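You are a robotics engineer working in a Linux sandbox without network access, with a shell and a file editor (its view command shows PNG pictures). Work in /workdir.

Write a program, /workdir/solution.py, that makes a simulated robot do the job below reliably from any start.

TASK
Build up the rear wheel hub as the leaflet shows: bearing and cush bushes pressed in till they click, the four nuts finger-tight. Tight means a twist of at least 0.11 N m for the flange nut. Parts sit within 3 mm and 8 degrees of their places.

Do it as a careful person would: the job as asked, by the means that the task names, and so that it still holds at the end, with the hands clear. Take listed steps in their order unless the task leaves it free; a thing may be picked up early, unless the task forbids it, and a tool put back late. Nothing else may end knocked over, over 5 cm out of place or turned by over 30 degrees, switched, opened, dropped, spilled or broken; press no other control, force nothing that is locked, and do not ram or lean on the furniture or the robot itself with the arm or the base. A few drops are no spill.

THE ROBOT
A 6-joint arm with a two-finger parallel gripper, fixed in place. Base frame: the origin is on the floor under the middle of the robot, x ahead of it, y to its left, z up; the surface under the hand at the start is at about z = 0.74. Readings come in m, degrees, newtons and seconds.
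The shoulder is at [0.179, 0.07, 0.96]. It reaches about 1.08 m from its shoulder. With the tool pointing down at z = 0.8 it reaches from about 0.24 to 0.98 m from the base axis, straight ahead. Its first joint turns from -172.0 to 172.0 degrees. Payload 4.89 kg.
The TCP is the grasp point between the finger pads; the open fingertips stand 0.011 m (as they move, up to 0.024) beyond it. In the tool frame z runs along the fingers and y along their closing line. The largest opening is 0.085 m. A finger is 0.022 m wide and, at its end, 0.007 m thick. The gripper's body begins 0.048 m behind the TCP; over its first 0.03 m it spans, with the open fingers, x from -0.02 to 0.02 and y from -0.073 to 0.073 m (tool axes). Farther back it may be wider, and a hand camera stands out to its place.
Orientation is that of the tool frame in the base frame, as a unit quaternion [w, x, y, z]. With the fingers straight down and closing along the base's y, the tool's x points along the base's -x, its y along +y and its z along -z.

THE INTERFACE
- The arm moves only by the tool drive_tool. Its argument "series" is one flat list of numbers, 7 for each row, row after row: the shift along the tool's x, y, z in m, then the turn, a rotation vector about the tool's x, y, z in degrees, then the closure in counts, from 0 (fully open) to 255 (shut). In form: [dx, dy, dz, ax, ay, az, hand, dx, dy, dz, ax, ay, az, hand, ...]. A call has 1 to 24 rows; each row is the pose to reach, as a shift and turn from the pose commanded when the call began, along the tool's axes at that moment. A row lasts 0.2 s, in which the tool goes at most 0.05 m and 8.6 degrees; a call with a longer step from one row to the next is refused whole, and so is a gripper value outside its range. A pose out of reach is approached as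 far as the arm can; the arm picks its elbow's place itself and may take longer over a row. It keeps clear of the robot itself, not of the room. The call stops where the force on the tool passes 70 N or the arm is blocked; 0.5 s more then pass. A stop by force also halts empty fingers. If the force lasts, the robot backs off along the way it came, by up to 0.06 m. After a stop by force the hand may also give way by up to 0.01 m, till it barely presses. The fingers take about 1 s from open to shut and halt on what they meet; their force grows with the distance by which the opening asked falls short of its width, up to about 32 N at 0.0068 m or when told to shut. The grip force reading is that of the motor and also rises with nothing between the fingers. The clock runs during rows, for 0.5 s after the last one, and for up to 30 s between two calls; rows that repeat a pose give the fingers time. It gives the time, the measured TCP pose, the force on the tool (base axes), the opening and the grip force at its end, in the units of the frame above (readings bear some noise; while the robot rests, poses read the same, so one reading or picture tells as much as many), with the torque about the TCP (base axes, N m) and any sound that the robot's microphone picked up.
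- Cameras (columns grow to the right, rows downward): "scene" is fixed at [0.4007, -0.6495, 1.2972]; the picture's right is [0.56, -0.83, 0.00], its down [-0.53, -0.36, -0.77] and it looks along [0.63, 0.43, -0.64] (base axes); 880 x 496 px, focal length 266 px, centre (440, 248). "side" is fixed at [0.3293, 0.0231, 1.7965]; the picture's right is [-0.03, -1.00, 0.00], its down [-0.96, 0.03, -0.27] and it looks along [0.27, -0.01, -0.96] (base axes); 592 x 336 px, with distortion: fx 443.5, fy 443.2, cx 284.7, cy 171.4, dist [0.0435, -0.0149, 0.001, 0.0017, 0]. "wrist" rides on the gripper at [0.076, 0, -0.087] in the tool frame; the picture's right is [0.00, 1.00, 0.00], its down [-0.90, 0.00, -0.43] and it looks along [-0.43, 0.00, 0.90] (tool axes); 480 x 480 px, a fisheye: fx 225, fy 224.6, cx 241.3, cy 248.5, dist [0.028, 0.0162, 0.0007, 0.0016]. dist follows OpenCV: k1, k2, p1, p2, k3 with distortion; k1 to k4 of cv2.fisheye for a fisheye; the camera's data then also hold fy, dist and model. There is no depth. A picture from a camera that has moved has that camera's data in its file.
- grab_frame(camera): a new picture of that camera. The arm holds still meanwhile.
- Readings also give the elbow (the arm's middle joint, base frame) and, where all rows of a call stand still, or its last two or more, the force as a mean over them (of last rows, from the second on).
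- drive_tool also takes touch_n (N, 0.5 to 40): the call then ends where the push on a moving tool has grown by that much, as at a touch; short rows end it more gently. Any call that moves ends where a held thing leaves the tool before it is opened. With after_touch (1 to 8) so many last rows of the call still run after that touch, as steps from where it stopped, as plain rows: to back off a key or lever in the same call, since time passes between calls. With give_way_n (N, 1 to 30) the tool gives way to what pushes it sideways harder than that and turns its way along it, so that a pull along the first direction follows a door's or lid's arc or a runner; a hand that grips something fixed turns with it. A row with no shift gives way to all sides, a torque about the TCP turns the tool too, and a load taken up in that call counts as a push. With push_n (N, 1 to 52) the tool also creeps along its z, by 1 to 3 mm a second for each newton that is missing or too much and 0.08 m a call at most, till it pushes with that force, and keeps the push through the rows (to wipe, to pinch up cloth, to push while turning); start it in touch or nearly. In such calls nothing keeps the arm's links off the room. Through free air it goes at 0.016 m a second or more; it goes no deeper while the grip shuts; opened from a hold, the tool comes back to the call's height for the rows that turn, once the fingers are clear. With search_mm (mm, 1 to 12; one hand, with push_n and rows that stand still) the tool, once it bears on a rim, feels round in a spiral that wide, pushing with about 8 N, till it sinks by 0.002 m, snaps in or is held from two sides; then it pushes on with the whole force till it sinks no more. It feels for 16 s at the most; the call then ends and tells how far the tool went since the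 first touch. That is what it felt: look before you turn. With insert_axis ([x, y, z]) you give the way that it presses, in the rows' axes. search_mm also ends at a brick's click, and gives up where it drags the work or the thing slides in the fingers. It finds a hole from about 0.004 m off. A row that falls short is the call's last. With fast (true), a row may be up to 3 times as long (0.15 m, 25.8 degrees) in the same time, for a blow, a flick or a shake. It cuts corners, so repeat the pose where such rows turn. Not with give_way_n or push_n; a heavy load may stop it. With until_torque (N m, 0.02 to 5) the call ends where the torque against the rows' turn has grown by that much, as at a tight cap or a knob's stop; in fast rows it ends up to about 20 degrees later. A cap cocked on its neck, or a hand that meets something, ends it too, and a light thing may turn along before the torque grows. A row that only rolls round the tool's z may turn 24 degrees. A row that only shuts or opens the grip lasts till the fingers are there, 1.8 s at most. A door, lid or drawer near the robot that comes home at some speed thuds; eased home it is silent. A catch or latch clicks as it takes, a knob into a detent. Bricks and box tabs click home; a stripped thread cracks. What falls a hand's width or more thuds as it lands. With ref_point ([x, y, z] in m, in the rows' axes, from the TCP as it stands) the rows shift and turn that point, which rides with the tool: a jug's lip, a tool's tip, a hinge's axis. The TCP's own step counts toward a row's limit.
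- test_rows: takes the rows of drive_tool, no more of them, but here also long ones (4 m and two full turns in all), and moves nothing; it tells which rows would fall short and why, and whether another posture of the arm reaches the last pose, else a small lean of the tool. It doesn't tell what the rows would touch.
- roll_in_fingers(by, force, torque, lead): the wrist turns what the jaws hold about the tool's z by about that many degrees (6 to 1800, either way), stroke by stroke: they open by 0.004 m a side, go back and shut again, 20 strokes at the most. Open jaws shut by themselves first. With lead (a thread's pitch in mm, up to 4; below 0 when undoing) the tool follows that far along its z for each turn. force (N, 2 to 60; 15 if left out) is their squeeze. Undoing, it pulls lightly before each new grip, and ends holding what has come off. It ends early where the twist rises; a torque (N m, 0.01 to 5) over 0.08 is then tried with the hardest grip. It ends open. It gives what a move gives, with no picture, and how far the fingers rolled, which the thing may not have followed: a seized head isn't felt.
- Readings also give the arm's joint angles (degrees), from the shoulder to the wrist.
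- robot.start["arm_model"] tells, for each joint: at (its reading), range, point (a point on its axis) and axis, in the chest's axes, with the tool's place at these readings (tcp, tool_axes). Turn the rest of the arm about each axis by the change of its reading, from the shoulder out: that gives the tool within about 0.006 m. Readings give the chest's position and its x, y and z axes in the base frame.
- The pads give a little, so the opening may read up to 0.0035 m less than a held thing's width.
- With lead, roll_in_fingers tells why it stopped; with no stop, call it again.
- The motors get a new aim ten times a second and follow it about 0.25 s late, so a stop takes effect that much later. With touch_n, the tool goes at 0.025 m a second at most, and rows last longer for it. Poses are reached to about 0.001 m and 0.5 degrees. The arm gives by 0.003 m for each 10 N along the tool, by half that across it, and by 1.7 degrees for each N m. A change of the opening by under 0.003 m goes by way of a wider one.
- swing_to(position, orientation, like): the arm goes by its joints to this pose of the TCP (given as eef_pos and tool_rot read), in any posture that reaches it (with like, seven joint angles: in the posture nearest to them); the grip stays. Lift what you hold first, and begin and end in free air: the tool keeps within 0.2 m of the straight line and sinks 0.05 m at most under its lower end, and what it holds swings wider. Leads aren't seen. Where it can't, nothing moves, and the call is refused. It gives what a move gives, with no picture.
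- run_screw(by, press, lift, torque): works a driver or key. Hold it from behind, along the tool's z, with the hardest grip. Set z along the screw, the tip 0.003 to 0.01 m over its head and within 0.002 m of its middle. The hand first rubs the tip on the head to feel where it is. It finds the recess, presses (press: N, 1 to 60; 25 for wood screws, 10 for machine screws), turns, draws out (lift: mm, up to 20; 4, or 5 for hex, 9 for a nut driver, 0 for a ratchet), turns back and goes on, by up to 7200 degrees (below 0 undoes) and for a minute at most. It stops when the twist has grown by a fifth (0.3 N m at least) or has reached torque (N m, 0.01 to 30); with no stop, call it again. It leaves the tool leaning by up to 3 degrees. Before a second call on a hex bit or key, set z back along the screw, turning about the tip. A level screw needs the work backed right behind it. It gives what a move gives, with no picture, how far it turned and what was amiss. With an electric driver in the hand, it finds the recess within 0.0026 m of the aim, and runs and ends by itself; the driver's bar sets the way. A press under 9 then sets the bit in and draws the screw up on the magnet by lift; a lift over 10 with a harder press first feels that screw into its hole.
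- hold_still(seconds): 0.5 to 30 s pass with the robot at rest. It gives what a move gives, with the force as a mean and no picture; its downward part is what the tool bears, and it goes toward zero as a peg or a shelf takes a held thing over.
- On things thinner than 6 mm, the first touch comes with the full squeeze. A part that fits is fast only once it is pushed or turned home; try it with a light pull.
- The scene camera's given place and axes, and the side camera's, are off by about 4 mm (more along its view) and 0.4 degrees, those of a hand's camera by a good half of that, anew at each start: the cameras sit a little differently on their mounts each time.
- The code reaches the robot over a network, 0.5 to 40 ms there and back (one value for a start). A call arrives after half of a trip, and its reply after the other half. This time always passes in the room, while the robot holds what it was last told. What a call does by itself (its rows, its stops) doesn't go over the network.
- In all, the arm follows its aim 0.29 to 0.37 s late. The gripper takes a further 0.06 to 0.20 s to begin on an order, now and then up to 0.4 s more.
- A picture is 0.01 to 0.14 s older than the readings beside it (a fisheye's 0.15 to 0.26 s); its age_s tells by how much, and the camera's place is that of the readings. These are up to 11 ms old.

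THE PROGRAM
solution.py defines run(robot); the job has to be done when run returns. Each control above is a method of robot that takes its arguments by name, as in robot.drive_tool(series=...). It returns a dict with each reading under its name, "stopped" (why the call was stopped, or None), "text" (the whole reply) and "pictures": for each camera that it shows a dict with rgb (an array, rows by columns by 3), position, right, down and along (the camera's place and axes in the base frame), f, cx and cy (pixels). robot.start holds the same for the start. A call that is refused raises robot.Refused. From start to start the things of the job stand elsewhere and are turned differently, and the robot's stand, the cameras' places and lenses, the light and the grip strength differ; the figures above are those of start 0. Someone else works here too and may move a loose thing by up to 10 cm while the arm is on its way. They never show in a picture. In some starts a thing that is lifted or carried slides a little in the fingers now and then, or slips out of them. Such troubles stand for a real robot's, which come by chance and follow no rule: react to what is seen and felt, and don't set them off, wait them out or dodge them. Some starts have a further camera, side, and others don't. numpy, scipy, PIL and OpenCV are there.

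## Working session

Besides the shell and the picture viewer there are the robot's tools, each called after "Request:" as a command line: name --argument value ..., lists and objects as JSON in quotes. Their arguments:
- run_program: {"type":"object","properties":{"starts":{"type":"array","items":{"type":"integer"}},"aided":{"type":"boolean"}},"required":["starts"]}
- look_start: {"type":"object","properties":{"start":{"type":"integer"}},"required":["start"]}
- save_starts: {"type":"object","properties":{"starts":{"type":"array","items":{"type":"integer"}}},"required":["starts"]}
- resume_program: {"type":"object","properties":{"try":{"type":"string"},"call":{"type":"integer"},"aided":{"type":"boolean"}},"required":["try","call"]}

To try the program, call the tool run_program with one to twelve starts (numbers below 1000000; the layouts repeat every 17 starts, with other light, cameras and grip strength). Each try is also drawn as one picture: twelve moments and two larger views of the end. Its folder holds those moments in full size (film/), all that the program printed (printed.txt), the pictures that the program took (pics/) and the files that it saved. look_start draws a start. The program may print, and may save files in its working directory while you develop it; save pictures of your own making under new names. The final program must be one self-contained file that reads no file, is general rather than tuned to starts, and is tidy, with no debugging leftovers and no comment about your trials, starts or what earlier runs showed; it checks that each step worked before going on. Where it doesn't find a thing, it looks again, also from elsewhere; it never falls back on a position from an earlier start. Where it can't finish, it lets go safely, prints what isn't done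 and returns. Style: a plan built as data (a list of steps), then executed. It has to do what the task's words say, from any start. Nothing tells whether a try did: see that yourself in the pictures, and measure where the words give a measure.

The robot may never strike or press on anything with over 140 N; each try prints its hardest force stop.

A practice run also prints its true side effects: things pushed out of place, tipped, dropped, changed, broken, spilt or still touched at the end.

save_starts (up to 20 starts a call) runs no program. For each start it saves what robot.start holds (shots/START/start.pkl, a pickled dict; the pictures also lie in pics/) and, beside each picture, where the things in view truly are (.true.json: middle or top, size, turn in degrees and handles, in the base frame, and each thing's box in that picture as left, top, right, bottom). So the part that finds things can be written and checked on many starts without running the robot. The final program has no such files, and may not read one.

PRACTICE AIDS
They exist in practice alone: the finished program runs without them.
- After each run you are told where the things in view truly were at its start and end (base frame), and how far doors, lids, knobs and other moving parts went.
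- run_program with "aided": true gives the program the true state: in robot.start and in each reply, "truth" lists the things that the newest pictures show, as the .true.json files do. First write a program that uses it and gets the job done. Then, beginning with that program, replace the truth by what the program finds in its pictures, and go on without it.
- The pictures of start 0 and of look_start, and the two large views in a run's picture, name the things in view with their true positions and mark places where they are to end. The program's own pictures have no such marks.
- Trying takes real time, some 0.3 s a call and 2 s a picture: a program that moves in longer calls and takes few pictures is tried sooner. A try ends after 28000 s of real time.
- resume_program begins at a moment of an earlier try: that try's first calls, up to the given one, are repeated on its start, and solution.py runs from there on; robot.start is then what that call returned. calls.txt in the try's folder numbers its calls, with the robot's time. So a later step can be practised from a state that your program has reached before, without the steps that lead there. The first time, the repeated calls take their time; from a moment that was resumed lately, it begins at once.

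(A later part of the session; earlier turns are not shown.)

View /workdir/v/a.png

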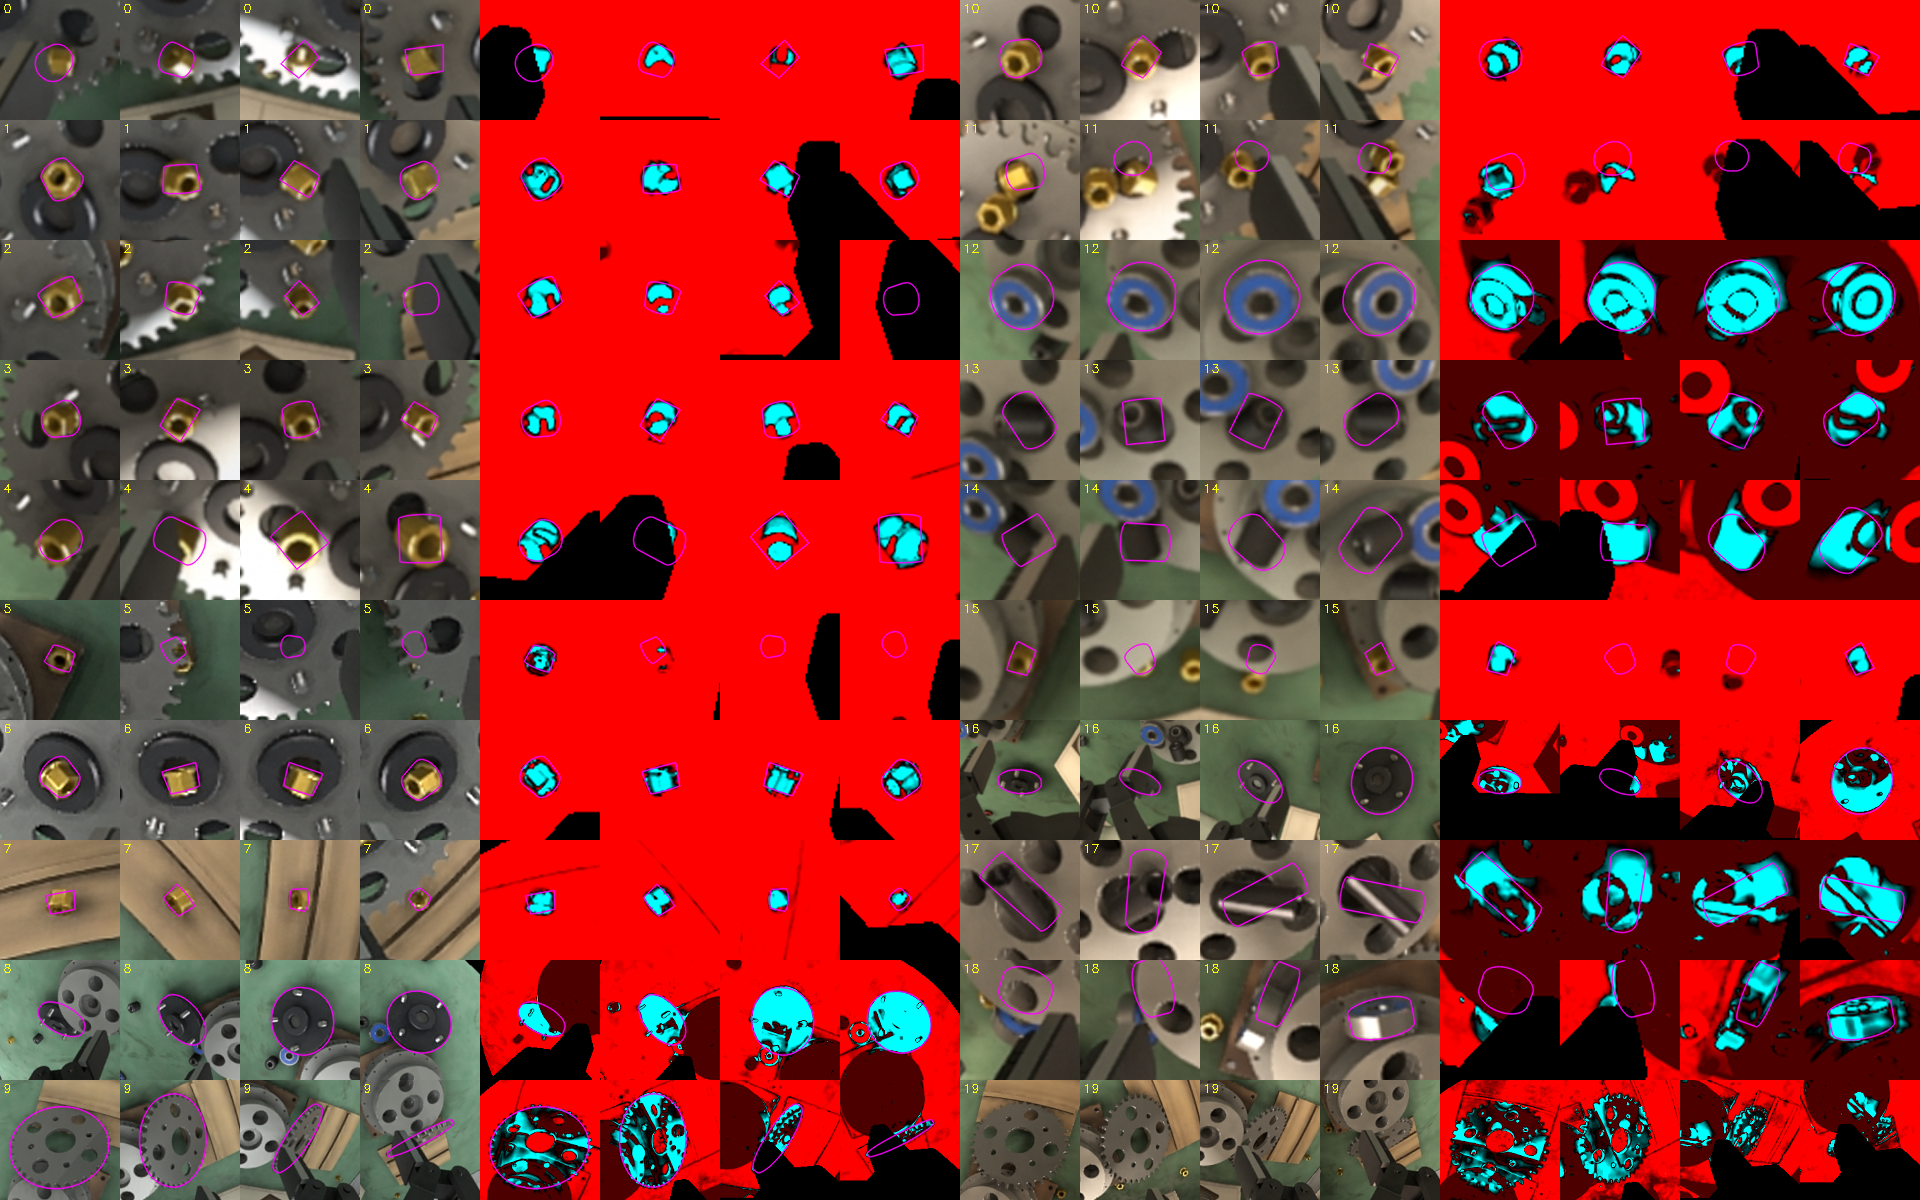

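```bash
cd /workdir; wc -l src/*; cat src/a_head.py src/b_shapes.py src/c_view.py
```

```text
   42 src/a_head.py
  159 src/b_shapes.py
  199 src/c_view.py
  134 src/d_arm.py
   73 src/e_hub.py
  221 src/f_bench.py
   68 src/f_stray.py
  293 src/g_job.py
  223 src/h_steps.py
 1412 total
"""Builds up the rear wheel hub as its leaflet shows. Lengths are in m, angles in degrees."""
import math
from dataclasses import dataclass, replace
from functools import cached_property, lru_cache, partial
from typing import Callable

import cv2
import numpy as np
from scipy import ndimage
from scipy.optimize import least_squares
from scipy.spatial.transform import Rotation

UP = np.array([0.0, 0.0, 1.0])


def heading(degrees):
    """The level unit vector that points this way."""
    return np.array([math.cos(math.radians(degrees)), math.sin(math.radians(degrees)), 0.0])


def bearing_of(vector):
    return math.degrees(math.atan2(vector[1], vector[0]))


def wrap(angle, period=360.0):
    return (angle + period / 2) % period - period / 2


def at_height(point, z):
    return np.array([point[0], point[1], z])


def apart(a, b):
    """The level distance between two points."""
    return math.hypot(a[0] - b[0], a[1] - b[1])


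def ring(count, start=0.0):
    """Level unit vectors, evenly spread round a circle."""
    turn = np.radians(start) + np.arange(count) * 2 * np.pi / count
    return np.stack([np.cos(turn), np.sin(turn), 0 * turn], -1)


# ---------------------------------------------------------------- the parts and the hand


HUB_HEIGHT, PLATE_HALF, PLATE_HEIGHT, NOMINAL_TABLE = 0.088, 0.08, 0.02, 0.74
SPROCKET_RESTS = (0.014, 0.0)  # on its board, or on the bare table
POCKET_RING, STUD_RING, THREAD_PITCH = 0.037, 0.043, 0.00125

# Round marks as (radius of their ring, own radius, turn of the ring); a ring has four marks, or one in the middle.
HUB_HOLES = ((0.0, 0.01865, 0), (POCKET_RING, 0.01115, 0))
SPROCKET_HOLES = ((0.0, 0.0223, 0), (0.049, 0.0112, 0), (STUD_RING, 0.0044, 45))


def circle(centre, radius, count=40):
    return centre + radius * ring(count)


def mark_centres(marks, turn):
    """(centre, radius) of each mark of a pattern."""
    return [(spread * way, radius) for spread, radius, start in marks for way in ring(4 if spread else 1, turn + start)]


@dataclass(frozen=True)
class Kind:
    """A kind of part, as it stands on its foot."""
    name: str
    colour: str
    radius: float
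    height: float
    bore: float           # the radius at which the hole in its top shows
    width: float          # between the pads
    depth: float          # of the fingertips under its top
    body: tuple = ()      # (radius, height) of the circles that make its outline
    marks: tuple = ()     # what else shows, and at which heights
    mark_heights: tuple = ()
    aside: float = 0.0    # of the grip from its middle, along the closing line
    square: bool = False  # whether its turn matters, up to a quarter

    @cached_property
    def hull(self):
        """Points round its foot that span its body."""
        return np.concatenate([circle(height * UP, radius) for radius, height in self.body or ((self.radius, 0), (self.radius, self.height))])

    @cached_property
    def outlines(self):
        """Convex clouds of points round its foot whose outlines show in a picture."""
        return [self.hull] * bool(self.body) + [np.concatenate([circle(centre + height * UP, radius, 24) for height in self.mark_heights])
                       for centre, radius in mark_centres(self.marks, 0)]


TUBE = Kind("distance tube", "black", 0.009, 0.045, 0.0065, 0.018, 0.014, ((0.009, 0), (0.009, 0.045)))
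BEARING = Kind("bearing", "blue", 0.0185, 0.012, 0.0064, 0.037, 0.0065, ((0.0185, 0), (0.0185, 0.012)))
BUSH = Kind("cush bush", "black", 0.011, 0.024, 0.0052, 0.022, 0.012, ((0.011, 0), (0.011, 0.024)))
NUT = Kind("flange nut", "brass", 0.009, 0.012, 0.0041, 0.015, 0.0065, ((0.009, 0), (0.009, 0.002), (0.0078, 0.012)))
COLLAR = Kind("axle collar", "brass", 0.01, 0.02, 0.0067, 0.02, 0.009, ((0.01, 0), (0.01, 0.02)))
CARRIER = Kind("sprocket carrier", "black", 0.054, 0.0375, 0.0118, 0.044, 0.0095, ((0.054, 0.018), (0.054, 0.026)),
               ((STUD_RING, 0.004, 45),), (0.026, 0.0415), square=True)
CARRIER_DISC = replace(CARRIER, marks=())
SPROCKET = Kind("sprocket", "bright", 0.073, 0.006, 0.0223, 0.0528, 0.007, (), SPROCKET_HOLES, (0.006,), aside=0.0467, square=True)
SMALL_KINDS = (TUBE, BEARING, BUSH, NUT, COLLAR)
UPRIGHT, LYING, UPSIDE_DOWN = 0, 90, 180


@dataclass(eq=False)
class Part:
    """A loose part and the spot under its middle; if it leans or lies, its foot points along its turn."""
    kind: Kind
    spot: np.ndarray
    turn: float = 0.0
    lean: float = UPRIGHT
    known: bool = False   # whether it has been seen from close by

    @property
    def height(self):
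        return np.abs(heading(self.lean)) @ [self.kind.height, 2 * self.kind.radius, 0]

    @property
    def spread(self):
        return math.hypot(self.kind.radius, self.kind.height / 2 * (self.lean == LYING))

    @property
    def middle(self):
        return self.spot + self.height / 2 * UP

    def to_room(self, points):
        """Where points are that are given round the foot of its kind."""
        return self.middle + Rotation.from_euler("ZY", (self.turn, -self.lean), degrees=True).apply(points - self.kind.height / 2 * UP)


CAMERA_PLACE = np.array([0.076, 0, -0.087])


def fingertip(opening):
    """How far the fingertips stand beyond the TCP."""
    return math.sqrt(0.057 ** 2 - (opening / 2 - 0.006) ** 2) - 0.03275


def hand_pieces(opening):
    """The hand as convex clouds of points in the tool frame: the fingers first, then the rest."""
    def piece(near, far):
        """From one rectangle (x from, x to, y from, y to, z) to another."""
        slices = np.linspace(near, far, 2 + int(abs(far[4] - near[4]) / 0.01))
        return np.array([(x, y, z) for x0, x1, y0, y1, z in slices
                         for x in np.linspace(x0, x1, 5) for y in np.linspace(y0, y1, 2 + int((y1 - y0) / 0.008))])

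    tip, pad, elbow = fingertip(opening), opening / 2, 0.064 + 0.1 * opening
    finger = [piece((-0.011, 0.011, pad, pad + 0.0075, tip), (-0.012, 0.012, pad, pad + 0.013, tip - 0.036)),
              piece((-0.015, 0.015, pad, pad + 0.029, tip - 0.036), (-0.02, 0.02, 0.01, elbow, -0.058))]
    return finger + [points * [1, -1, 1] for points in finger] + [
        piece((-0.02, 0.02, -0.03, 0.03, -0.048), (-0.02, 0.02, -elbow, elbow, -0.058)),
        piece((-0.02, 0.02, -elbow, elbow, -0.058), (-0.02, 0.02, -elbow, elbow, -0.088)),
        piece((-0.059, -0.02, -0.02, 0.02, -0.076), (-0.059, -0.02, -0.02, 0.02, -0.115)),
        piece((0.062, 0.092, -0.017, 0.017, -0.076), (0.04, 0.1, -0.017, 0.017, -0.1)),
        np.concatenate([circle(z * UP, 0.04, 24) for z in np.linspace(-0.088, -0.19, 6)]),
        np.concatenate([circle(z * UP, 0.06, 24) for z in np.linspace(-0.2, -0.3, 5)])]


@lru_cache
def hand_cloud(opening):
    return np.concatenate(hand_pieces(opening))


@dataclass
class Pose:
    """A pose of the TCP. yaw is the heading from the camera to the fingers; tilt leans the fingers that way, cant to its left."""
    place: np.ndarray
    yaw: float
    tilt: float = 0.0
    cant: float = 0.0

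    @classmethod
    def leaning(cls, place, yaw, way, lean):
        """The pose whose fingers lean by so much toward the heading way."""
        ahead, left, down = math.sin(math.radians(lean)) * heading(way - yaw) + math.cos(math.radians(lean)) * UP
        return cls(place, yaw, math.degrees(math.atan2(ahead, down)), math.degrees(math.asin(left)))

    @property
    def angles(self):
        return np.array([self.yaw, self.tilt, self.cant])

    @cached_property
    def axes(self):
        return Rotation.from_euler("ZYX", self.angles * [1, -1, 1], degrees=True).as_matrix() * [-1, 1, -1]

    def shifted(self, by):
        return replace(self, place=self.place + by)

    def backed_off(self, by):
        return self.shifted(-by * self.axes[:, 2])

    def to_room(self, points):
        return self.place + points @ self.axes.T

    def way_to(self, goal, step, turn):
        """Poses on the straight way to the goal, at most this step and turn apart."""
        shift, swing = goal.place - self.place, goal.angles - self.angles
        arc = math.hypot(swing[1], abs(swing[0]) + abs(swing[2]))
        count = max(1, math.ceil(np.linalg.norm(shift) / step), math.ceil(arc / turn))
        return [Pose(self.place + shift * part, *(self.angles + swing * part)) for part in np.arange(1, count + 1) / count]

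# ---------------------------------------------------------------- seeing


class View:
    """A picture of the wrist's fisheye camera; mount is the error of its given place (shift, rotation vector)."""

    def __init__(self, picture, pose, opening, mount):
        self.image = picture["rgb"].astype(np.float32)
        u, _, vt = np.linalg.svd(np.array([picture["right"], picture["down"], picture["along"]], float).T)
        self.given = np.array(picture["position"], float), u @ vt
        self.focal = np.array([picture["f"], picture["fy"]])
        self.centre = np.array([picture["cx"], picture["cy"]])
        self.dist = picture["dist"]
        self.pose = pose
        self.correct(mount)
        self.clear = cv2.circle(np.zeros(self.image.shape[:2], np.float32), tuple(int(c) for c in self.centre), 233, 1, -1)
        for points in hand_pieces(opening)[:6]:
            self.disregard(pose.to_room(points), 7)

    def correct(self, mount):
        place, axes = self.given
        self.place = place + axes @ mount[:3]
        self.axes = axes @ Rotation.from_rotvec(mount[3:]).as_matrix()

    def disregard(self, points, border):
        """Counts what shows of this convex body as hidden."""
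        outline = cv2.convexHull(self.project(points).astype(np.int32))
        cv2.polylines(cv2.fillConvexPoly(self.clear, outline, 0), [outline], True, 0, border)

    @cached_property
    def tint(self):
        """The logarithms of red and of blue over green, less those of the green table."""
        colour = np.log(cv2.GaussianBlur(self.image, (0, 0), 0.6) + 6)
        tint = colour[..., ::2] - colour[..., 1:2]
        table = (tint.sum(-1) < -0.3) & (tint[..., 0] < 0) & (self.clear > 0)
        return tint - (np.median(tint[table], 0) if table.any() else -0.22)

    @cached_property
    def shade(self):
        """Brightness as a share of that of the table nearby."""
        table = (np.linalg.norm(self.tint, axis=-1) < 0.09) * self.clear
        green = self.image[..., 1]
        level = np.full_like(green, np.sum(green * table) / (np.sum(table) + 1))
        for size, least in ((30, 0.0), (8, 0.5)):
            weight = table * (green > least * level)
            level = (cv2.GaussianBlur(green * weight, (0, 0), size) + 0.01 * level) / (cv2.GaussianBlur(weight, (0, 0), size) + 0.01)
        return green / (level + 1)

    @cached_property
    def cover(self):
        """How far each pixel shows something else than the green table, from 0 to 1."""
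        return np.clip(np.maximum((np.linalg.norm(self.tint, axis=-1) - 0.06) / 0.2, (0.85 - self.shade) / 0.5), 0, 1).astype(np.float32)

    def _stretch(self, angle):
        a, k = angle * angle, self.dist
        return 1 + a * (k[0] + a * (k[1] + a * (k[2] + a * k[3])))

    def project(self, points):
        local = (np.asarray(points, float) - self.place) @ self.axes
        aside = np.hypot(local[..., 0], local[..., 1]) + 1e-12
        angle = np.arctan2(aside, local[..., 2])
        return local[..., :2] * (angle * self._stretch(angle) / aside)[..., None] * self.focal + self.centre

    def sample(self, image, points):
        """The values of one of this view's images at points in the room."""
        return values_at(image, self.project(points))

    def shows(self, points):
        return self.sample(self.clear, points) > 0.99


def values_at(image, pixels):
    grid = pixels.astype(np.float32).reshape(-1, pixels.shape[-2], 2)
    values = cv2.remap(image.astype(np.float32, copy=False), grid[..., 0], grid[..., 1], cv2.INTER_CUBIC)
    return values.reshape(pixels.shape[:-1] + image.shape[2:])


class Grid:
    """A level, square raster whose rows follow each other along the heading."""

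    def __init__(self, centre, half, cell, turn=0.0):
        self.centre, self.cell, self.half = at_height(centre, 0), cell, round(half / cell)
        self.axes = np.array([heading(turn), heading(turn + 90)])
        self.shape = (2 * self.half + 1,) * 2

    def point(self, index, z):
        return self.centre + (np.asarray(index) - self.half) * self.cell @ self.axes + z * UP

    def points(self, z):
        return self.point(np.moveaxis(np.indices(self.shape), 0, -1), z)

    def cells(self, points):
        index = np.rint((points - self.centre) @ self.axes.T / self.cell).astype(int) + self.half
        return tuple(np.moveaxis(np.clip(index, 0, 2 * self.half), -1, 0))


def match_holes(views, image_of, grid, z, holes, radius, turns):
    """Where a disc with these holes best matches the views: its middle, its turn and the likeness, up to 1."""
    points, local = grid.points(z), Grid((0, 0), radius, grid.cell, bearing_of(grid.axes[0])).points(0)
    disc = (np.linalg.norm(local, axis=-1) < radius).astype(np.float32)
    disc /= disc.sum()
    patterns = []
    for turn in turns:
        pattern = np.all([np.linalg.norm(local - centre, axis=-1) > size for centre, size in mark_centres(holes, turn)], 0)
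        pattern = pattern - np.sum(pattern * disc)
        patterns.append((pattern * disc / np.sqrt(np.sum(pattern ** 2 * disc))).astype(np.float32))
    likeness = []
    for view in views:
        flat = view.sample(image_of(view), points)
        spread = np.sqrt(np.maximum(cv2.filter2D(flat * flat, -1, disc) - cv2.filter2D(flat, -1, disc) ** 2, 0) + 0.003)
        weight = (cv2.filter2D(view.shows(points).astype(np.float32), -1, disc) > 0.85) / spread
        likeness.append([cv2.filter2D(flat, -1, pattern) * weight for pattern in patterns])
    if len(views) > 1:
        likeness = np.sort(ndimage.maximum_filter(np.array(likeness), size=(1, 1, 3, 3)), 0)[-2:]
    likeness = np.mean(likeness, 0)
    best = np.unravel_index(likeness.argmax(), likeness.shape)
    return grid.point(best[1:], z), turns[best[0]], likeness[best]


def brightness(view):
    return np.log(view.image.mean(-1) + 10)


def greyness(view):
    return -2 * np.linalg.norm(view.tint - (0.23, 0.17), axis=-1)


class Outline:
    """Evenly spread marks on the outline of a convex cloud of pixels, which follow the cloud as it moves."""

    def __init__(self, pixels):
        corners = cv2.convexHull(pixels.astype(np.float32), returnPoints=False).ravel()
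        following = np.roll(corners, -1)
        sides = pixels[following] - pixels[corners]
        lengths = np.linalg.norm(sides, axis=1) + 1e-9
        ends = np.cumsum(lengths)
        marks = np.linspace(0, ends[-1], int(np.clip(ends[-1] / 2.5, 12, 64)), endpoint=False) + 1e-6
        side = np.searchsorted(ends, marks)
        self.first, self.second = corners[side], following[side]
        self.part = (1 - (ends[side] - marks) / lengths[side])[:, None]
        self.normals = sides[side] @ [[0, -1], [1, 0]] / lengths[side, None]
        self.normals *= np.sign(np.sum(self.normals * (self.marks(pixels) - pixels.mean(0))))

    def marks(self, pixels):
        return pixels[self.first] * (1 - self.part) + pixels[self.second] * self.part

    def edges(self, view, pixels, reach, against_table):
        """The strongest edge within reach of each mark, and whether there is one; None where the hand is in the way."""
        offsets = np.arange(-reach - 1.5, reach + 1.6, 0.25)
        marks = self.marks(pixels)
        lines = marks[:, None] + offsets[:, None] * self.normals[:, None]
        if against_table:
            slope = -ndimage.gaussian_filter1d(values_at(view.cover, lines), 3, axis=1, order=1) * 4
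        else:
            colours = np.sqrt(values_at(view.image, lines).clip(0)) / 4
            slope = np.linalg.norm(ndimage.gaussian_filter1d(colours, 2.5, axis=1, order=1), axis=2) * 4
        each, best = np.arange(len(marks)), slope[:, 6:-6].argmax(1) + 6
        before, peak, after = (slope[each, best + shift] for shift in (-1, 0, 1))
        offset = offsets[best] + 0.125 * (before - after) / np.minimum(before - 2 * peak + after, -1e-9)
        seen = values_at(view.clear, marks) > 0.99
        return marks + offset[:, None] * self.normals, seen & (peak >= np.maximum(before, after)) & (peak > 0.06), seen


@dataclass
class Fit:
    values: np.ndarray
    support: float    # the share of the outline in view that lies on an edge


def fit_outlines(views, clouds, guess, scale, reaches, against_table=False):
    """Fits values, whose likely errors are scale, so that the outlines of clouds(view, values), in pixels, lie on edges.

    There is one round for each reach. Against the table, blur may swell the whole outline by a pixel or so.
    """
    guess, scale = np.array(guess, float), np.array(scale, float)
    steps, swell = np.zeros(len(guess)), 0.0
    for reach in reaches:
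        found = []
        for view in views:
            outlines = [(Outline(pixels), pixels) for pixels in clouds(view, guess + steps * scale)]
            found.append([(outline, *outline.edges(view, pixels, reach + swell / 2, against_table)) for outline, pixels in outlines])

        def gaps(trial):
            return np.concatenate([np.sum((edges - outline.marks(pixels)) * outline.normals, 1)[good]
                                   for view, sets in zip(views, found)
                                   for pixels, (outline, edges, good, _) in zip(clouds(view, guess + trial * scale), sets)])

        def swelling(gap):
            return np.clip(gap.mean(), 0, 1.4) if against_table and gap.size else 0.0

        def misfit(trial):
            gap = gaps(trial)
            return np.concatenate([gap - swelling(gap), 0.05 * trial])

        steps = least_squares(misfit, steps, loss="soft_l1", f_scale=0.25, max_nfev=8).x
        swell = swelling(gaps(steps))
    in_view = np.concatenate([seen for sets in found for *_, seen in sets])
    return Fit(guess + steps * scale, np.sum(np.abs(gaps(steps) - swell) < 0.65 * reaches[-1]) / max(in_view.sum(), in_view.size / 2))
```

```bash
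cd /workdir; cat src/d_arm.py src/e_hub.py
```

```text
# ---------------------------------------------------------------- moving

BODY_RADIUS, ARM_LENGTH, WRIST_LENGTH, WRIST_AHEAD, WRIST_ASIDE, WRIST_RANGE = 0.155, 0.812, 0.242, 0.1, 0.133, 171
HOUSING = 0.05 * np.concatenate([ring(8), 0.7 * (ring(8) - UP), [-UP]])


class Trouble(Exception):
    """Something has not gone as it should, and is worth another try."""


class Stuck(Exception):
    """The job cannot go on."""


class Arm:
    """The robot's controls in terms of poses; clicks counts the catches heard to take, less those heard to let go."""

    def __init__(self, robot):
        self.robot, self.reading = robot, robot.start
        self.closure, self.mount = 0.0, np.zeros(6)
        self.clicks, self.popped = 0, False
        self.shoulder = np.add(self.reading["chest position"], self.reading["arm_model"]["point"][0])

    def call(self, control, **arguments):
        try:
            self.reading = getattr(self.robot, control)(**arguments)
        except self.robot.Refused as refusal:
            raise Trouble(f"{control} was refused: {refusal}") from refusal
        heard = self.reading.get("heard") or ""
        self.clicks += heard.count("snap") - heard.count("pop")
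        self.popped |= "pop" in heard
        return self.reading["stopped"]

    @property
    def place(self):
        return np.array(self.reading["eef_pos"], float)

    @property
    def axes(self):
        return Rotation.from_quat(np.roll(self.reading["tool_rot"], -1)).as_matrix()

    @property
    def opening(self):
        return self.reading["opening"]

    @property
    def wrist(self):
        return self.reading["joint angles"][-1]

    @property
    def twist(self):
        """The torque against turning a nut down."""
        return self.reading["torque"][2]

    @property
    def pose(self):
        """The pose as measured, with the yaw counted as the wrist is wound."""
        wound = self.reading["joint angles"][0] - self.wrist
        yaw, tilt, cant = Rotation.from_matrix(self.axes * [-1, 1, -1]).as_euler("ZYX", degrees=True)
        return Pose(self.place, wound + wrap(yaw - wound), -tilt, cant)

    def step_to(self, pose):
        turn = Rotation.from_matrix(self.axes.T @ pose.axes).as_rotvec(degrees=True)
        return *((pose.place - self.place) @ self.axes), *turn

    def drive(self, steps, **options):
        """Runs these steps, each a shift and a turn in the tool's axes; tells why they were stopped, if they were."""
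        return self.call("drive_tool", series=[float(number) for step in steps for number in (*step, self.closure)], **options)

    def posture(self, pose):
        """The wrist's three corners at this pose, from the hand to the forearm, and how far the hand is rolled."""
        wrist, (across, _, along) = pose.backed_off(WRIST_LENGTH).place, pose.axes.T
        plane = bearing_of(wrist - self.shoulder) - math.degrees(math.asin(min(1, WRIST_ASIDE / apart(wrist, self.shoulder))))
        left = heading(plane + 90)
        ahead = np.cross(along, left) / math.sqrt(1 - (along @ left) ** 2)
        roll = math.degrees(math.atan2(across @ np.cross(along, ahead), -across @ ahead))
        corners = wrist - np.cumsum([0 * UP, WRIST_AHEAD * ahead, WRIST_ASIDE * left], 0)
        return corners, pose.yaw - plane + wrap(roll - pose.yaw + plane)

    def reaches(self, pose):
        (*_, forearm), roll = self.posture(pose)
        clear_of_body = apart(forearm, self.shoulder) > BODY_RADIUS + 0.9 * max(0, self.shoulder[2] + 0.01 - forearm[2])
        return clear_of_body and math.dist(forearm, self.shoulder) <= ARM_LENGTH and abs(roll) <= WRIST_RANGE

    def within_reach(self, pose):
        """The pose, drawn in toward the shoulder as far as needed."""
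        stretch = self.posture(pose)[0][2] - self.shoulder
        return pose.shifted(-1.15 * max(0, np.linalg.norm(stretch) - ARM_LENGTH) * heading(bearing_of(stretch)))

    def cloud(self, pose, opening):
        """Points on the hand, the wrist and the forearm at this pose; all but the fingers are set low, as a margin."""
        hand, (first, second, third) = hand_cloud(opening), self.posture(pose)[0]
        spine = np.concatenate([np.linspace(1.15 * first - 0.15 * second, second, 4), np.linspace(second, 1.1 * third - 0.1 * second, 5),
                                np.linspace(third, 0.7 * third + 0.3 * self.shoulder, 6)])
        return np.concatenate([pose.to_room(hand) - 0.006 * (hand[:, 2:] < -0.03) * UP, (spine[:, None] + HOUSING).reshape(-1, 3)])

    def move(self, *goals, step=0.047):
        """Goes through free air on straight lines, as far as they are within reach, and comes to rest."""
        poses = [self.pose]
        for start, goal in zip((self.pose, *goals), goals):
            for pose in start.way_to(goal, step, 7.8):
                poses += poses[-1].way_to(self.within_reach(pose), step + 0.001, 8.1)
        poses = poses[1:] + poses[-1:]
        for first in range(0, len(poses), 22):
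            rows = poses[first:first + 22]
            if self.drive(map(self.step_to, rows)) or math.dist(self.place, rows[-1].place) > 0.02:
                raise Trouble(f"the arm was stopped: {self.reading['stopped'] or 'it fell short'}")

    def settle(self, goal):
        """Takes up a pose close by as exactly as the arm can."""
        self.call("swing_to", position=goal.place.tolist(), like=self.reading["joint angles"],
                  orientation=np.roll(Rotation.from_matrix(goal.axes).as_quat(), 1).tolist())

    def feel(self, shift, force, step=0.001):
        """Makes this shift slowly till the push has grown by this force; tells whether it has."""
        count = min(24, math.ceil(np.linalg.norm(shift) / step))
        return bool(self.drive([(*(shift @ self.axes) * (row + 1) / count, 0, 0, 0) for row in range(count)], touch_n=force))

    def set_opening(self, opening):
        """Sets the opening that the next move takes up."""
        self.closure = float(np.clip(255 * (1 - opening / 0.085), 0, 255))

    def grip(self, opening):
        self.set_opening(opening)
        self.drive([np.zeros(6)])

    def look(self):
        return View(self.robot.grab_frame(camera="wrist")["pictures"]["wrist"], self.pose, self.opening, self.mount)

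    def look_from(self, *poses):
        self.move(*poses)
        return self.look()


# ---------------------------------------------------------------- the hub


@dataclass
class Hub:
    """The middle of the hub's top face, and the heading from the bench's front to its back, in line with two pockets."""
    top: np.ndarray
    turn: float

    @property
    def table(self):
        return self.top[2] - HUB_HEIGHT

    def spot(self, back, left, height):
        """A point given from the hub's foot."""
        return self.top + back * heading(self.turn) + left * heading(self.turn + 90) + (height - HUB_HEIGHT) * UP

    def offsets(self, point):
        """How far a point lies behind the hub, and to its left."""
        return (point - self.top) @ heading(self.turn), (point - self.top) @ heading(self.turn + 90)

    def solids(self, tiers):
        """Clouds of points round its plate, and round its body, which is given as tiers of (radius, height)."""
        plate = [self.spot(back, left, height) for back in np.linspace(-PLATE_HALF, PLATE_HALF, 9)
                 for left in np.linspace(-PLATE_HALF, PLATE_HALF, 9) for height in (0, PLATE_HEIGHT)]
        return plate, np.concatenate([circle(self.spot(0, 0, height), radius) for radius, height in tiers + [(tiers[0][0], 0)]])


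def find_hub(arm):
    """Sweeps the room till the hub's holes show, and returns their rough place."""
    level = NOMINAL_TABLE + HUB_HEIGHT
    arm.set_opening(0.085)
    arm.move(Pose(at_height(arm.place, NOMINAL_TABLE + 0.36), arm.pose.yaw))
    for radius, bearings in ((0.55, (-65, -30, 5, 40)), (0.62, (-82, -48, -12, 22, 58))):
        bearings = sorted(bearings, reverse=bearing_of(arm.place) > np.mean(bearings))
        views = [arm.look_from(Pose(at_height(radius * heading(way), NOMINAL_TABLE + 0.36), way, 20)) for way in bearings]
        top, _, likeness = match_holes(views, brightness, Grid((0.45, 0), 0.85, 0.003), level, HUB_HOLES, 0.053, range(0, 90, 15))
        if likeness < 0.6:
            continue
        facing = bearing_of(top)
        view = arm.look_from(Pose(top + 0.2 * UP, facing), Pose(top + 0.11 * UP, facing))
        top, turn, likeness = match_holes([view], brightness, Grid(top, 0.085, 0.001), level, HUB_HOLES, 0.053, range(0, 90, 3))
        if likeness > 0.5:
            return Hub(top, facing + wrap(turn - facing, 90))
        arm.move(Pose(top + 0.27 * UP, facing))
    raise Trouble("the hub is nowhere to be seen")


def measure_hub(arm, hub):
    """Touches the hub and views it all round, which gives both its place and the error of the camera's mount."""
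    arm.set_opening(0)
    beside_pockets = hub.top + POCKET_RING * heading(hub.turn + 135)
    arm.move(Pose(beside_pockets + 0.05 * UP, hub.turn + 45))
    if not arm.feel(-0.045 * UP, 2):
        raise Trouble("the hub's top is not where it was seen")
    level = arm.place[2] - fingertip(0)
    arm.set_opening(0.085)
    hub = Hub(at_height(hub.top, level), hub.turn)
    views = [arm.look_from(Pose(hub.spot(back, left, HUB_HEIGHT + height), hub.turn + yaw)) for back, left, height, yaw in (
        (0, 0, 0.075, 45), (0, 0, 0.075, 120), (0, 0, 0.15, 90), (0, 0.08, 0.12, 0), (0, -0.08, 0.12, 0),
        (0, 0, 0.075, -40), (0, 0, 0.075, -120), (0, -0.06, 0.15, -90), (0, 0, 0.12, -20))]

    def holes(view, values):
        view.correct(values[3:])
        return [view.project(circle(at_height(values, level) + centre, radius)) for centre, radius in mark_centres(HUB_HOLES, values[2])]

    fit = fit_outlines(views, holes, [*hub.top[:2], hub.turn, *np.zeros(6)], [0.002, 0.002, 2, *[0.002] * 3, *[0.005] * 3], (7, 3, 1.5))
    if fit.support < 0.5:
        raise Trouble("the hub's holes do not show clearly")
    arm.mount = fit.values[3:]
    return Hub(at_height(fit.values, level), fit.values[2])
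```

```bash
cd /workdir; cat src/f_bench.py src/f_stray.py
```

```text
# ---------------------------------------------------------------- the bench


def warmth(view, points):
    """Well over 0 on brass, well under 0 on blue."""
    return view.sample(view.tint, points) @ [1, -1]


def colour_of(views, part):
    points = part.to_room(np.concatenate([circle(up * part.kind.height * UP, out * part.kind.radius, 12)
                                          for up, out in ((1, 0.3), (1, 0.7), (0.6, 0.7), (0.3, 0.5))]))
    coldest, warmest = np.median([np.percentile(warmth(view, points), (20, 80)) for view in views], 0)
    return "blue" if coldest < -0.2 else "brass" if warmest > 0.35 else "black"


def has_seal(view, spot):
    """Whether the broad blue seal of a bearing shows there."""
    return all(np.mean(warmth(view, circle(spot + BEARING.height * UP, radius)) < -0.2) > 0.75 for radius in (0.0105, 0.0145))


def fit_part(views, part, reaches):
    """The part as the views show it near where it is thought to be, and the share of its outline that fits."""
    def placed(values):
        return Part(part.kind, at_height(values, part.spot[2]), values[2], part.lean)

    def clouds(view, values):
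        return [view.project(placed(values).to_room(points)) for points in part.kind.outlines]

    leeway = [0.003, 0.003, 15 if part.lean == LYING else 3 * part.kind.square]
    fit = fit_outlines(views, clouds, [*part.spot[:2], part.turn], leeway, reaches, against_table=not part.kind.marks)
    return placed(fit.values), fit.support


def recognise(views, spot, reaches, may_lie, expected=None):
    """The small part that stands or lies near this spot, and the share of its outline that fits."""
    def best_of(guesses):
        fits = [fit_part(views, guess, reaches) for guess in guesses if colour_of(views, guess) == guess.kind.colour]
        return max([(part, support) for part, support in fits if colour_of(views, part) == part.kind.colour],
                   key=lambda fit: fit[1] + 0.15 * (fit[0].kind is expected), default=(None, 0))

    standing = best_of(Part(kind, spot) for kind in SMALL_KINDS)
    if standing[1] > 0.9 or not may_lie:
        return standing
    lying = best_of(Part(kind, spot, turn, LYING) for kind in (TUBE, BUSH, COLLAR, NUT)
                    for turn in range(0, 360 if kind is NUT else 180, 45))
    return lying if lying[1] > max(0.6, standing[1] + 0.12) else standing


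def find_sprocket(views, grid, table, reaches):
    """The sprocket, on whichever rest it fits best, and the share of its outline that fits."""
    turns, fits = np.arange(0, 90, 3000 * grid.cell), [(None, 0)]
    for rest in SPROCKET_RESTS:
        top, turn, likeness = match_holes(views, greyness, grid, table + rest + SPROCKET.height, SPROCKET_HOLES, 0.066, turns)
        if likeness > 0.3:
            nearest = sorted(views, key=lambda view: apart(view.place, top))[:3]
            fits.append(fit_part(nearest, Part(SPROCKET, at_height(top, table + rest), turn), reaches))
    return max(fits, key=lambda fit: fit[1])


def turn_of_carrier(view, spot):
    """The rough turn of the carrier, from where its studs shine."""
    rings = spot + 0.036 * UP + (STUD_RING + np.linspace(-0.003, 0.003, 5))[:, None, None] * ring(180)
    shine = np.where(view.shows(rings), view.sample(brightness(view), rings), np.nan)
    shine = np.nan_to_num(shine - np.nanmedian(shine)).mean(0).reshape(4, 45).sum(0)
    return 2 * ndimage.gaussian_filter1d(shine, 2, mode="wrap").argmax() - 45


def examine(view, part, table):
    """What a close view shows where this part is thought to be, and the share of its outline that fits."""
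    reaches = (8, 3, 2)
    if part.kind is SPROCKET:
        return find_sprocket([view], Grid(part.spot, 0.085, 0.001), table, reaches[1:])
    if part.kind is CARRIER:
        spot = fit_part([view], Part(CARRIER_DISC, part.spot), reaches)[0].spot
        return fit_part([view], Part(CARRIER, spot, turn_of_carrier(view, spot)), reaches[1:])
    found, support = recognise([view], part.spot, reaches, part.lean == LYING, part.kind)
    return (None, 0) if found and found.kind is BEARING and not has_seal(view, found.spot) else (found, support)


def offset_in_fingers(view, part):
    """How far along the tool's x a part in the fingers shows from where it is thought to be; 0 if it is too dim to tell."""
    kind, across = part.kind, view.pose.axes[:, 0]
    if kind.square:
        found, support = fit_part([view], part, (5, 2))
        return (found.spot - part.spot) @ across if support > 0.45 else math.inf
    offsets = np.arange(-0.007, 0.007, 0.0001)
    tops = (part.spot + kind.height * UP + offsets[:, None] * across)[:, None]
    outside, inside = (view.sample(brightness(view), tops + (kind.bore + more) * ring(40)).mean(1) for more in (0.0007, -0.0007))
    return offsets[np.argmax(outside - inside)] if np.max(outside - inside) > (0.6 if kind.colour == "black" else 0.25) else 0.0


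def disc(radius, size=None):
    span = np.arange(-round(size or radius), round(size or radius) + 1)
    return (np.hypot(span, span[:, None]) <= radius).astype(np.uint8)


def large_patches(mask, side):
    """What of the mask a square of so many cells a side can cover, turned any way."""
    span = np.arange(-side, side + 1)
    squares = [np.maximum(np.abs(span * x + span[:, None] * y), np.abs(span * y - span[:, None] * x)) <= side / 2
               for x, y, _ in ring(40)[:10]]
    return np.any([cv2.morphologyEx(mask.astype(np.uint8), cv2.MORPH_OPEN, square.astype(np.uint8)) for square in squares], 0)


def peaks(image, size, least):
    return np.argwhere((image == ndimage.maximum_filter(image, size)) & (image > least))


class Bench:
    """A map of the bench round the hub, made from views of it: the loose parts, and how high other things stand."""

    def __init__(self, hub, views, earlier=None):
        self.hub, self.views = hub, views
        self.grid = Grid(hub.top, 0.56, 0.002, hub.turn)
        self.points = self.grid.points(hub.table)
        self.back, self.left = hub.offsets(self.points)
        self.plate = np.maximum(np.abs(self.back), np.abs(self.left)) < PLATE_HALF + 0.002
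        self.covered = np.maximum(self.hull(0.004), self.hull(0.018) * self.hull(0.03)) * ~self.plate
        self.large = large_patches(self.covered > 0.4, 24)
        sprocket, support = find_sprocket(views, Grid(hub.top, 0.5, 0.003), hub.table, (3, 2, 1.3))
        LOG("sprocket", None, support)
        found = self.find_carrier() + [sprocket] * int(support > 0.5) + self.find_small_parts(may_lie=bool(earlier))
        known = [part for part in earlier.parts if part.known] if earlier else []
        self.parts = [next((old for old in known if apart(old.spot, new.spot) < 0.004), new) for new in found]
        self.low = self.low_things()
        self.tall = earlier.tall if earlier else self.tall_things()

    def hull(self, height):
        """How far each cell at this height is covered in all the views that show it."""
        points = self.points + height * UP
        return np.min([np.where(view.shows(points), view.sample(view.cover, points), 1) for view in self.views], 0).clip(0, 1)

    def around(self, point, radius):
        return np.hypot(*np.moveaxis(self.points - point, -1, 0)[:2]) <= radius

    def best_views(self, point):
        """The nearest views in which neither the hand nor the hub hides the point."""
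        def hidden(view):
            ray = point + np.linspace(0, 0.4, 40)[:, None] * (view.place - point) - self.hub.top
            return np.any((np.hypot(ray[:, 0], ray[:, 1]) < 0.07) & (ray[:, 2] < 0.01)) or not view.shows(circle(point, 0.012)).all()
        return sorted((view for view in self.views if not hidden(view)), key=lambda view: apart(view.place, point))[:3]

    def find_small_parts(self, may_lie):
        small = self.covered * ~ndimage.binary_dilation(self.large, iterations=2) * (np.abs(self.left) < 0.53)
        parts = []
        for cell in peaks(cv2.GaussianBlur(small, (0, 0), 3.5), 11, 0.17):
            spot = self.grid.point(cell, self.hub.table)
            views = self.best_views(spot)
            part, support = recognise(views, spot, (4, 2, 1.3), may_lie) if views else (None, 0)
            if support > 0.4 and all(apart(part.spot, other.spot) > 0.015 for other in parts):
                parts.append(part)
        return parts

    def find_carrier(self):
        covered = self.hull(0.022) * ~self.plate
        inner, rim = disc(26).astype(np.float32), (disc(37) - disc(30, 37)).astype(np.float32)
        roundness = cv2.filter2D(covered, -1, inner / inner.sum()) - cv2.filter2D(covered, -1, rim / rim.sum())
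        return [Part(CARRIER, self.grid.point(cell, self.hub.table)) for cell in peaks(roundness, 30, 0.62)]

    def low_things(self):
        """The heights of what is neither a part nor the hub, all counted as low."""
        heights = np.where(self.covered > 0.4, 0.03, 0.0)
        for part in self.parts:
            if part.kind is SPROCKET:
                heights[self.around(part.spot, 0.125) & (heights > 0)] = 0.01
            else:
                heights[self.around(part.spot, 1.3 * part.spread + 0.004)] = 0
        return np.maximum(heights * ndimage.binary_opening(heights, disc(3)), self.plate * PLATE_HEIGHT).astype(np.float32)

    def tall_things(self):
        """The heights of the wall and of the large things in front of it: leaflets, which lean back."""
        free = ndimage.binary_opening(self.low < 0.015, np.ones((3, 3)))
        wall = np.percentile(np.max(np.where(free, self.back, -1), 0), 75)
        standing = self.large & ~free & (self.back > 0.14) & (self.back < wall - 0.02) & (free.mean(0) > 0.2)
        front = ndimage.grey_erosion(np.min(np.where(standing, self.back, 1), 0), 5)
        return np.maximum(np.clip(2.9 * (self.back - front), 0, 0.28), self.back > wall).astype(np.float32)

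    def heights(self, tiers, but):
        """How high things stand over the table, but for one part; tiers are (radius, height) of the hub as built so far."""
        heights = np.maximum(self.low, self.tall)
        things = [(self.hub.top, *tier) for tier in tiers] + [
            (part.spot, part.spread + 0.002, part.spot[2] - self.hub.table + part.height + 0.004) for part in self.parts if part is not but]
        for centre, radius, height in things:
            np.maximum(heights, height, out=heights, where=self.around(centre, radius))
        return heights


class Space:
    """The room round a part, for planning how to get at it."""

    def __init__(self, bench, tiers, part):
        self.bench, self.grid, self.table = bench, bench.grid, bench.hub.table
        self.heights = bench.heights(tiers, part)
        self.margins = [cv2.dilate(self.heights + 0.002 * cells * (self.heights > 0.03), disc(cells)) for cells in (1, 3, 6)]
        self.room = ndimage.distance_transform_edt(self.heights == 0) * self.grid.cell

    def crowding(self, clouds):
        """A cost that grows as these clouds of points come nearer to other things, and is endless if they touch."""
        points = np.concatenate(clouds)
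        heights, cells = points[:, 2] - self.table, self.grid.cells(points)
        return (math.inf, 1.5, 0.4, 0)[sum(np.all(heights > margin[cells]) for margin in self.margins)]

    def poor_sight(self, part, pose):
        """A cost for what hides a part from the camera at this pose, and for what shows behind it instead of the table."""
        camera = pose.to_room(CAMERA_PLACE)

        def blocked(height, span):
            rim = circle(part.spot + height * UP, part.spread + 0.002, 8)
            rays = rim + np.linspace(*span, 30)[:, None, None] * (camera - rim)
            return np.any((rays[..., 2] > self.table) & (rays[..., 2] < self.table + self.heights[self.grid.cells(rays)]), 0).mean()

        return blocked(0.004, (0.05, 1)) + 2 * blocked(part.height, (0.02, 1)) + 1.5 * blocked(part.height, (-0.5, 0))

    def free_spot(self):
        """A roomy place within easy reach, not far from the hub."""
        bench = self.bench
        easy = bench.around(np.zeros(3), 0.75) & ~bench.around(np.zeros(3), 0.42) & (bench.back < 0.05)
        merit = np.where(easy, np.minimum(self.room, 0.11) - 0.1 * np.hypot(bench.back, bench.left), -1)
        return self.grid.point(np.unravel_index(merit.argmax(), merit.shape), self.table)


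# ---------------------------------------------------------------- parts that have fallen


def news(before, view, kind, anchor):
    """How far each pixel speaks for a part of this kind that has come since the earlier view from there: from -1 to 1."""
    old, new = (np.log(cv2.GaussianBlur(each.image, (0, 0), 0.7) + 15) for each in (before, view))
    old = ndimage.shift(old, (*(view.project(anchor) - before.project(anchor))[::-1], 0), order=1) + np.median(new - old, (0, 1))
    change = np.maximum(new - cv2.dilate(old, None), cv2.erode(old, None) - new).max(-1)
    warm = view.tint @ [1, -1]
    neutral = np.maximum((greyness(view) + 0.55) / 0.25, (0.3 - view.shade) / 0.1)
    likely = {"brass": (warm - 0.5) / 0.5, "blue": np.maximum(neutral, (-warm - 0.1) / 0.2)}.get(kind.colour, neutral).clip(0, 1)
    return ((likely * (0.7 + 1.3 * np.clip((change - 0.05) / 0.35, 0, 1)) - 1) * view.clear * before.clear).astype(np.float32)


def in_sight(view, points, columns):
    """Whether no broad column hides these points."""
    free = np.ones(points.shape[:-1], bool)
    for top, radius in columns:
        if radius > 0.05:
            share = (top[2] - points[..., 2:]) / (view.place[2] - points[..., 2:])
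            free &= (share[..., 0] < 0) | (np.linalg.norm(points + share * (view.place - points) - top, axis=-1) > radius)
    return free


def window(view, image, part):
    """The values of an image round the part, and how far the part covers each of them."""
    outline = cv2.convexHull(np.rint(8 * view.project(part.to_room(part.kind.hull))).astype(np.int32))
    first = np.clip(outline.min((0, 1)) // 8, 0, len(image) - 1)
    last = np.maximum(outline.max((0, 1)) // 8 + 2, first + 1)
    values = image[first[1]:last[1], first[0]:last[0]]
    return values, cv2.fillConvexPoly(np.zeros(values.shape, np.uint8), outline - 8 * first, 255, cv2.LINE_AA, 3) / 255


def newcomers(earlier, views, kind, hub, columns):
    """Parts of this kind that show in the views and not in the earlier ones, in any attitude; the clearest first."""
    images = [news(*pair, kind, hub.top) for pair in zip(earlier, views)]
    grid, random = Grid(hub.top, 0.4, 0.004), np.random.default_rng(0)
    points = np.array([grid.points(hub.table + height) for height in np.arange(0.006, 0.135, 0.006)])
    seen = [in_sight(view, points + 0.006 * UP, columns) for view in views]
    pixels = [view.project(points) for view in views]

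    def placed(values):
        part = Part(kind, values[:3], bearing_of(values[3:]), math.degrees(math.atan2(math.hypot(*values[3:5]), values[5])))
        return replace(part, spot=part.spot - part.height / 2 * UP)

    def windows(part):
        return [window(view, image, part) for view, image in zip(views, images) if in_sight(view, part.middle + 0.006 * UP, columns)]

    def merit(values):
        part = placed(values)
        return sum(np.sum(image * cover) for image, cover in windows(part)) if part.spot[2] > hub.table - 0.003 else -math.inf

    for _ in range(3):
        rough = sum(values_at(cv2.GaussianBlur(image, (0, 0), 400 * kind.radius), where) * free for image, where, free in zip(images, pixels, seen))
        middle = points[np.unravel_index(rough.argmax(), rough.shape)]
        tries = np.hstack([random.normal(middle, 0.003 + 0.15 * kind.radius, (200, 3)), random.normal(size=(200, 3))])
        for spread in np.geomspace(0.6, 0.04, 14):
            tries[:, 3:] /= np.linalg.norm(tries[:, 3:], axis=1, keepdims=True)
            best = np.array(sorted(tries, key=merit)[-8:])
            tries = np.vstack([best, random.normal(np.repeat(best, 8, 0), spread * np.repeat([0.003 + 0.2 * kind.radius, 0.7], 3))])
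        part = placed(best[-1])
        support = sorted(np.sum(image * cover) / (np.sum(cover) + 1) for image, cover in windows(part))
        LOG("newcomer", None, kind.name, np.round(hub.offsets(part.middle), 3), part.middle[2] - hub.table, part.lean, np.round(support, 2))
        yield part, support
        for image, cover in windows(part):
            image[:] = np.minimum(image, 0)
```

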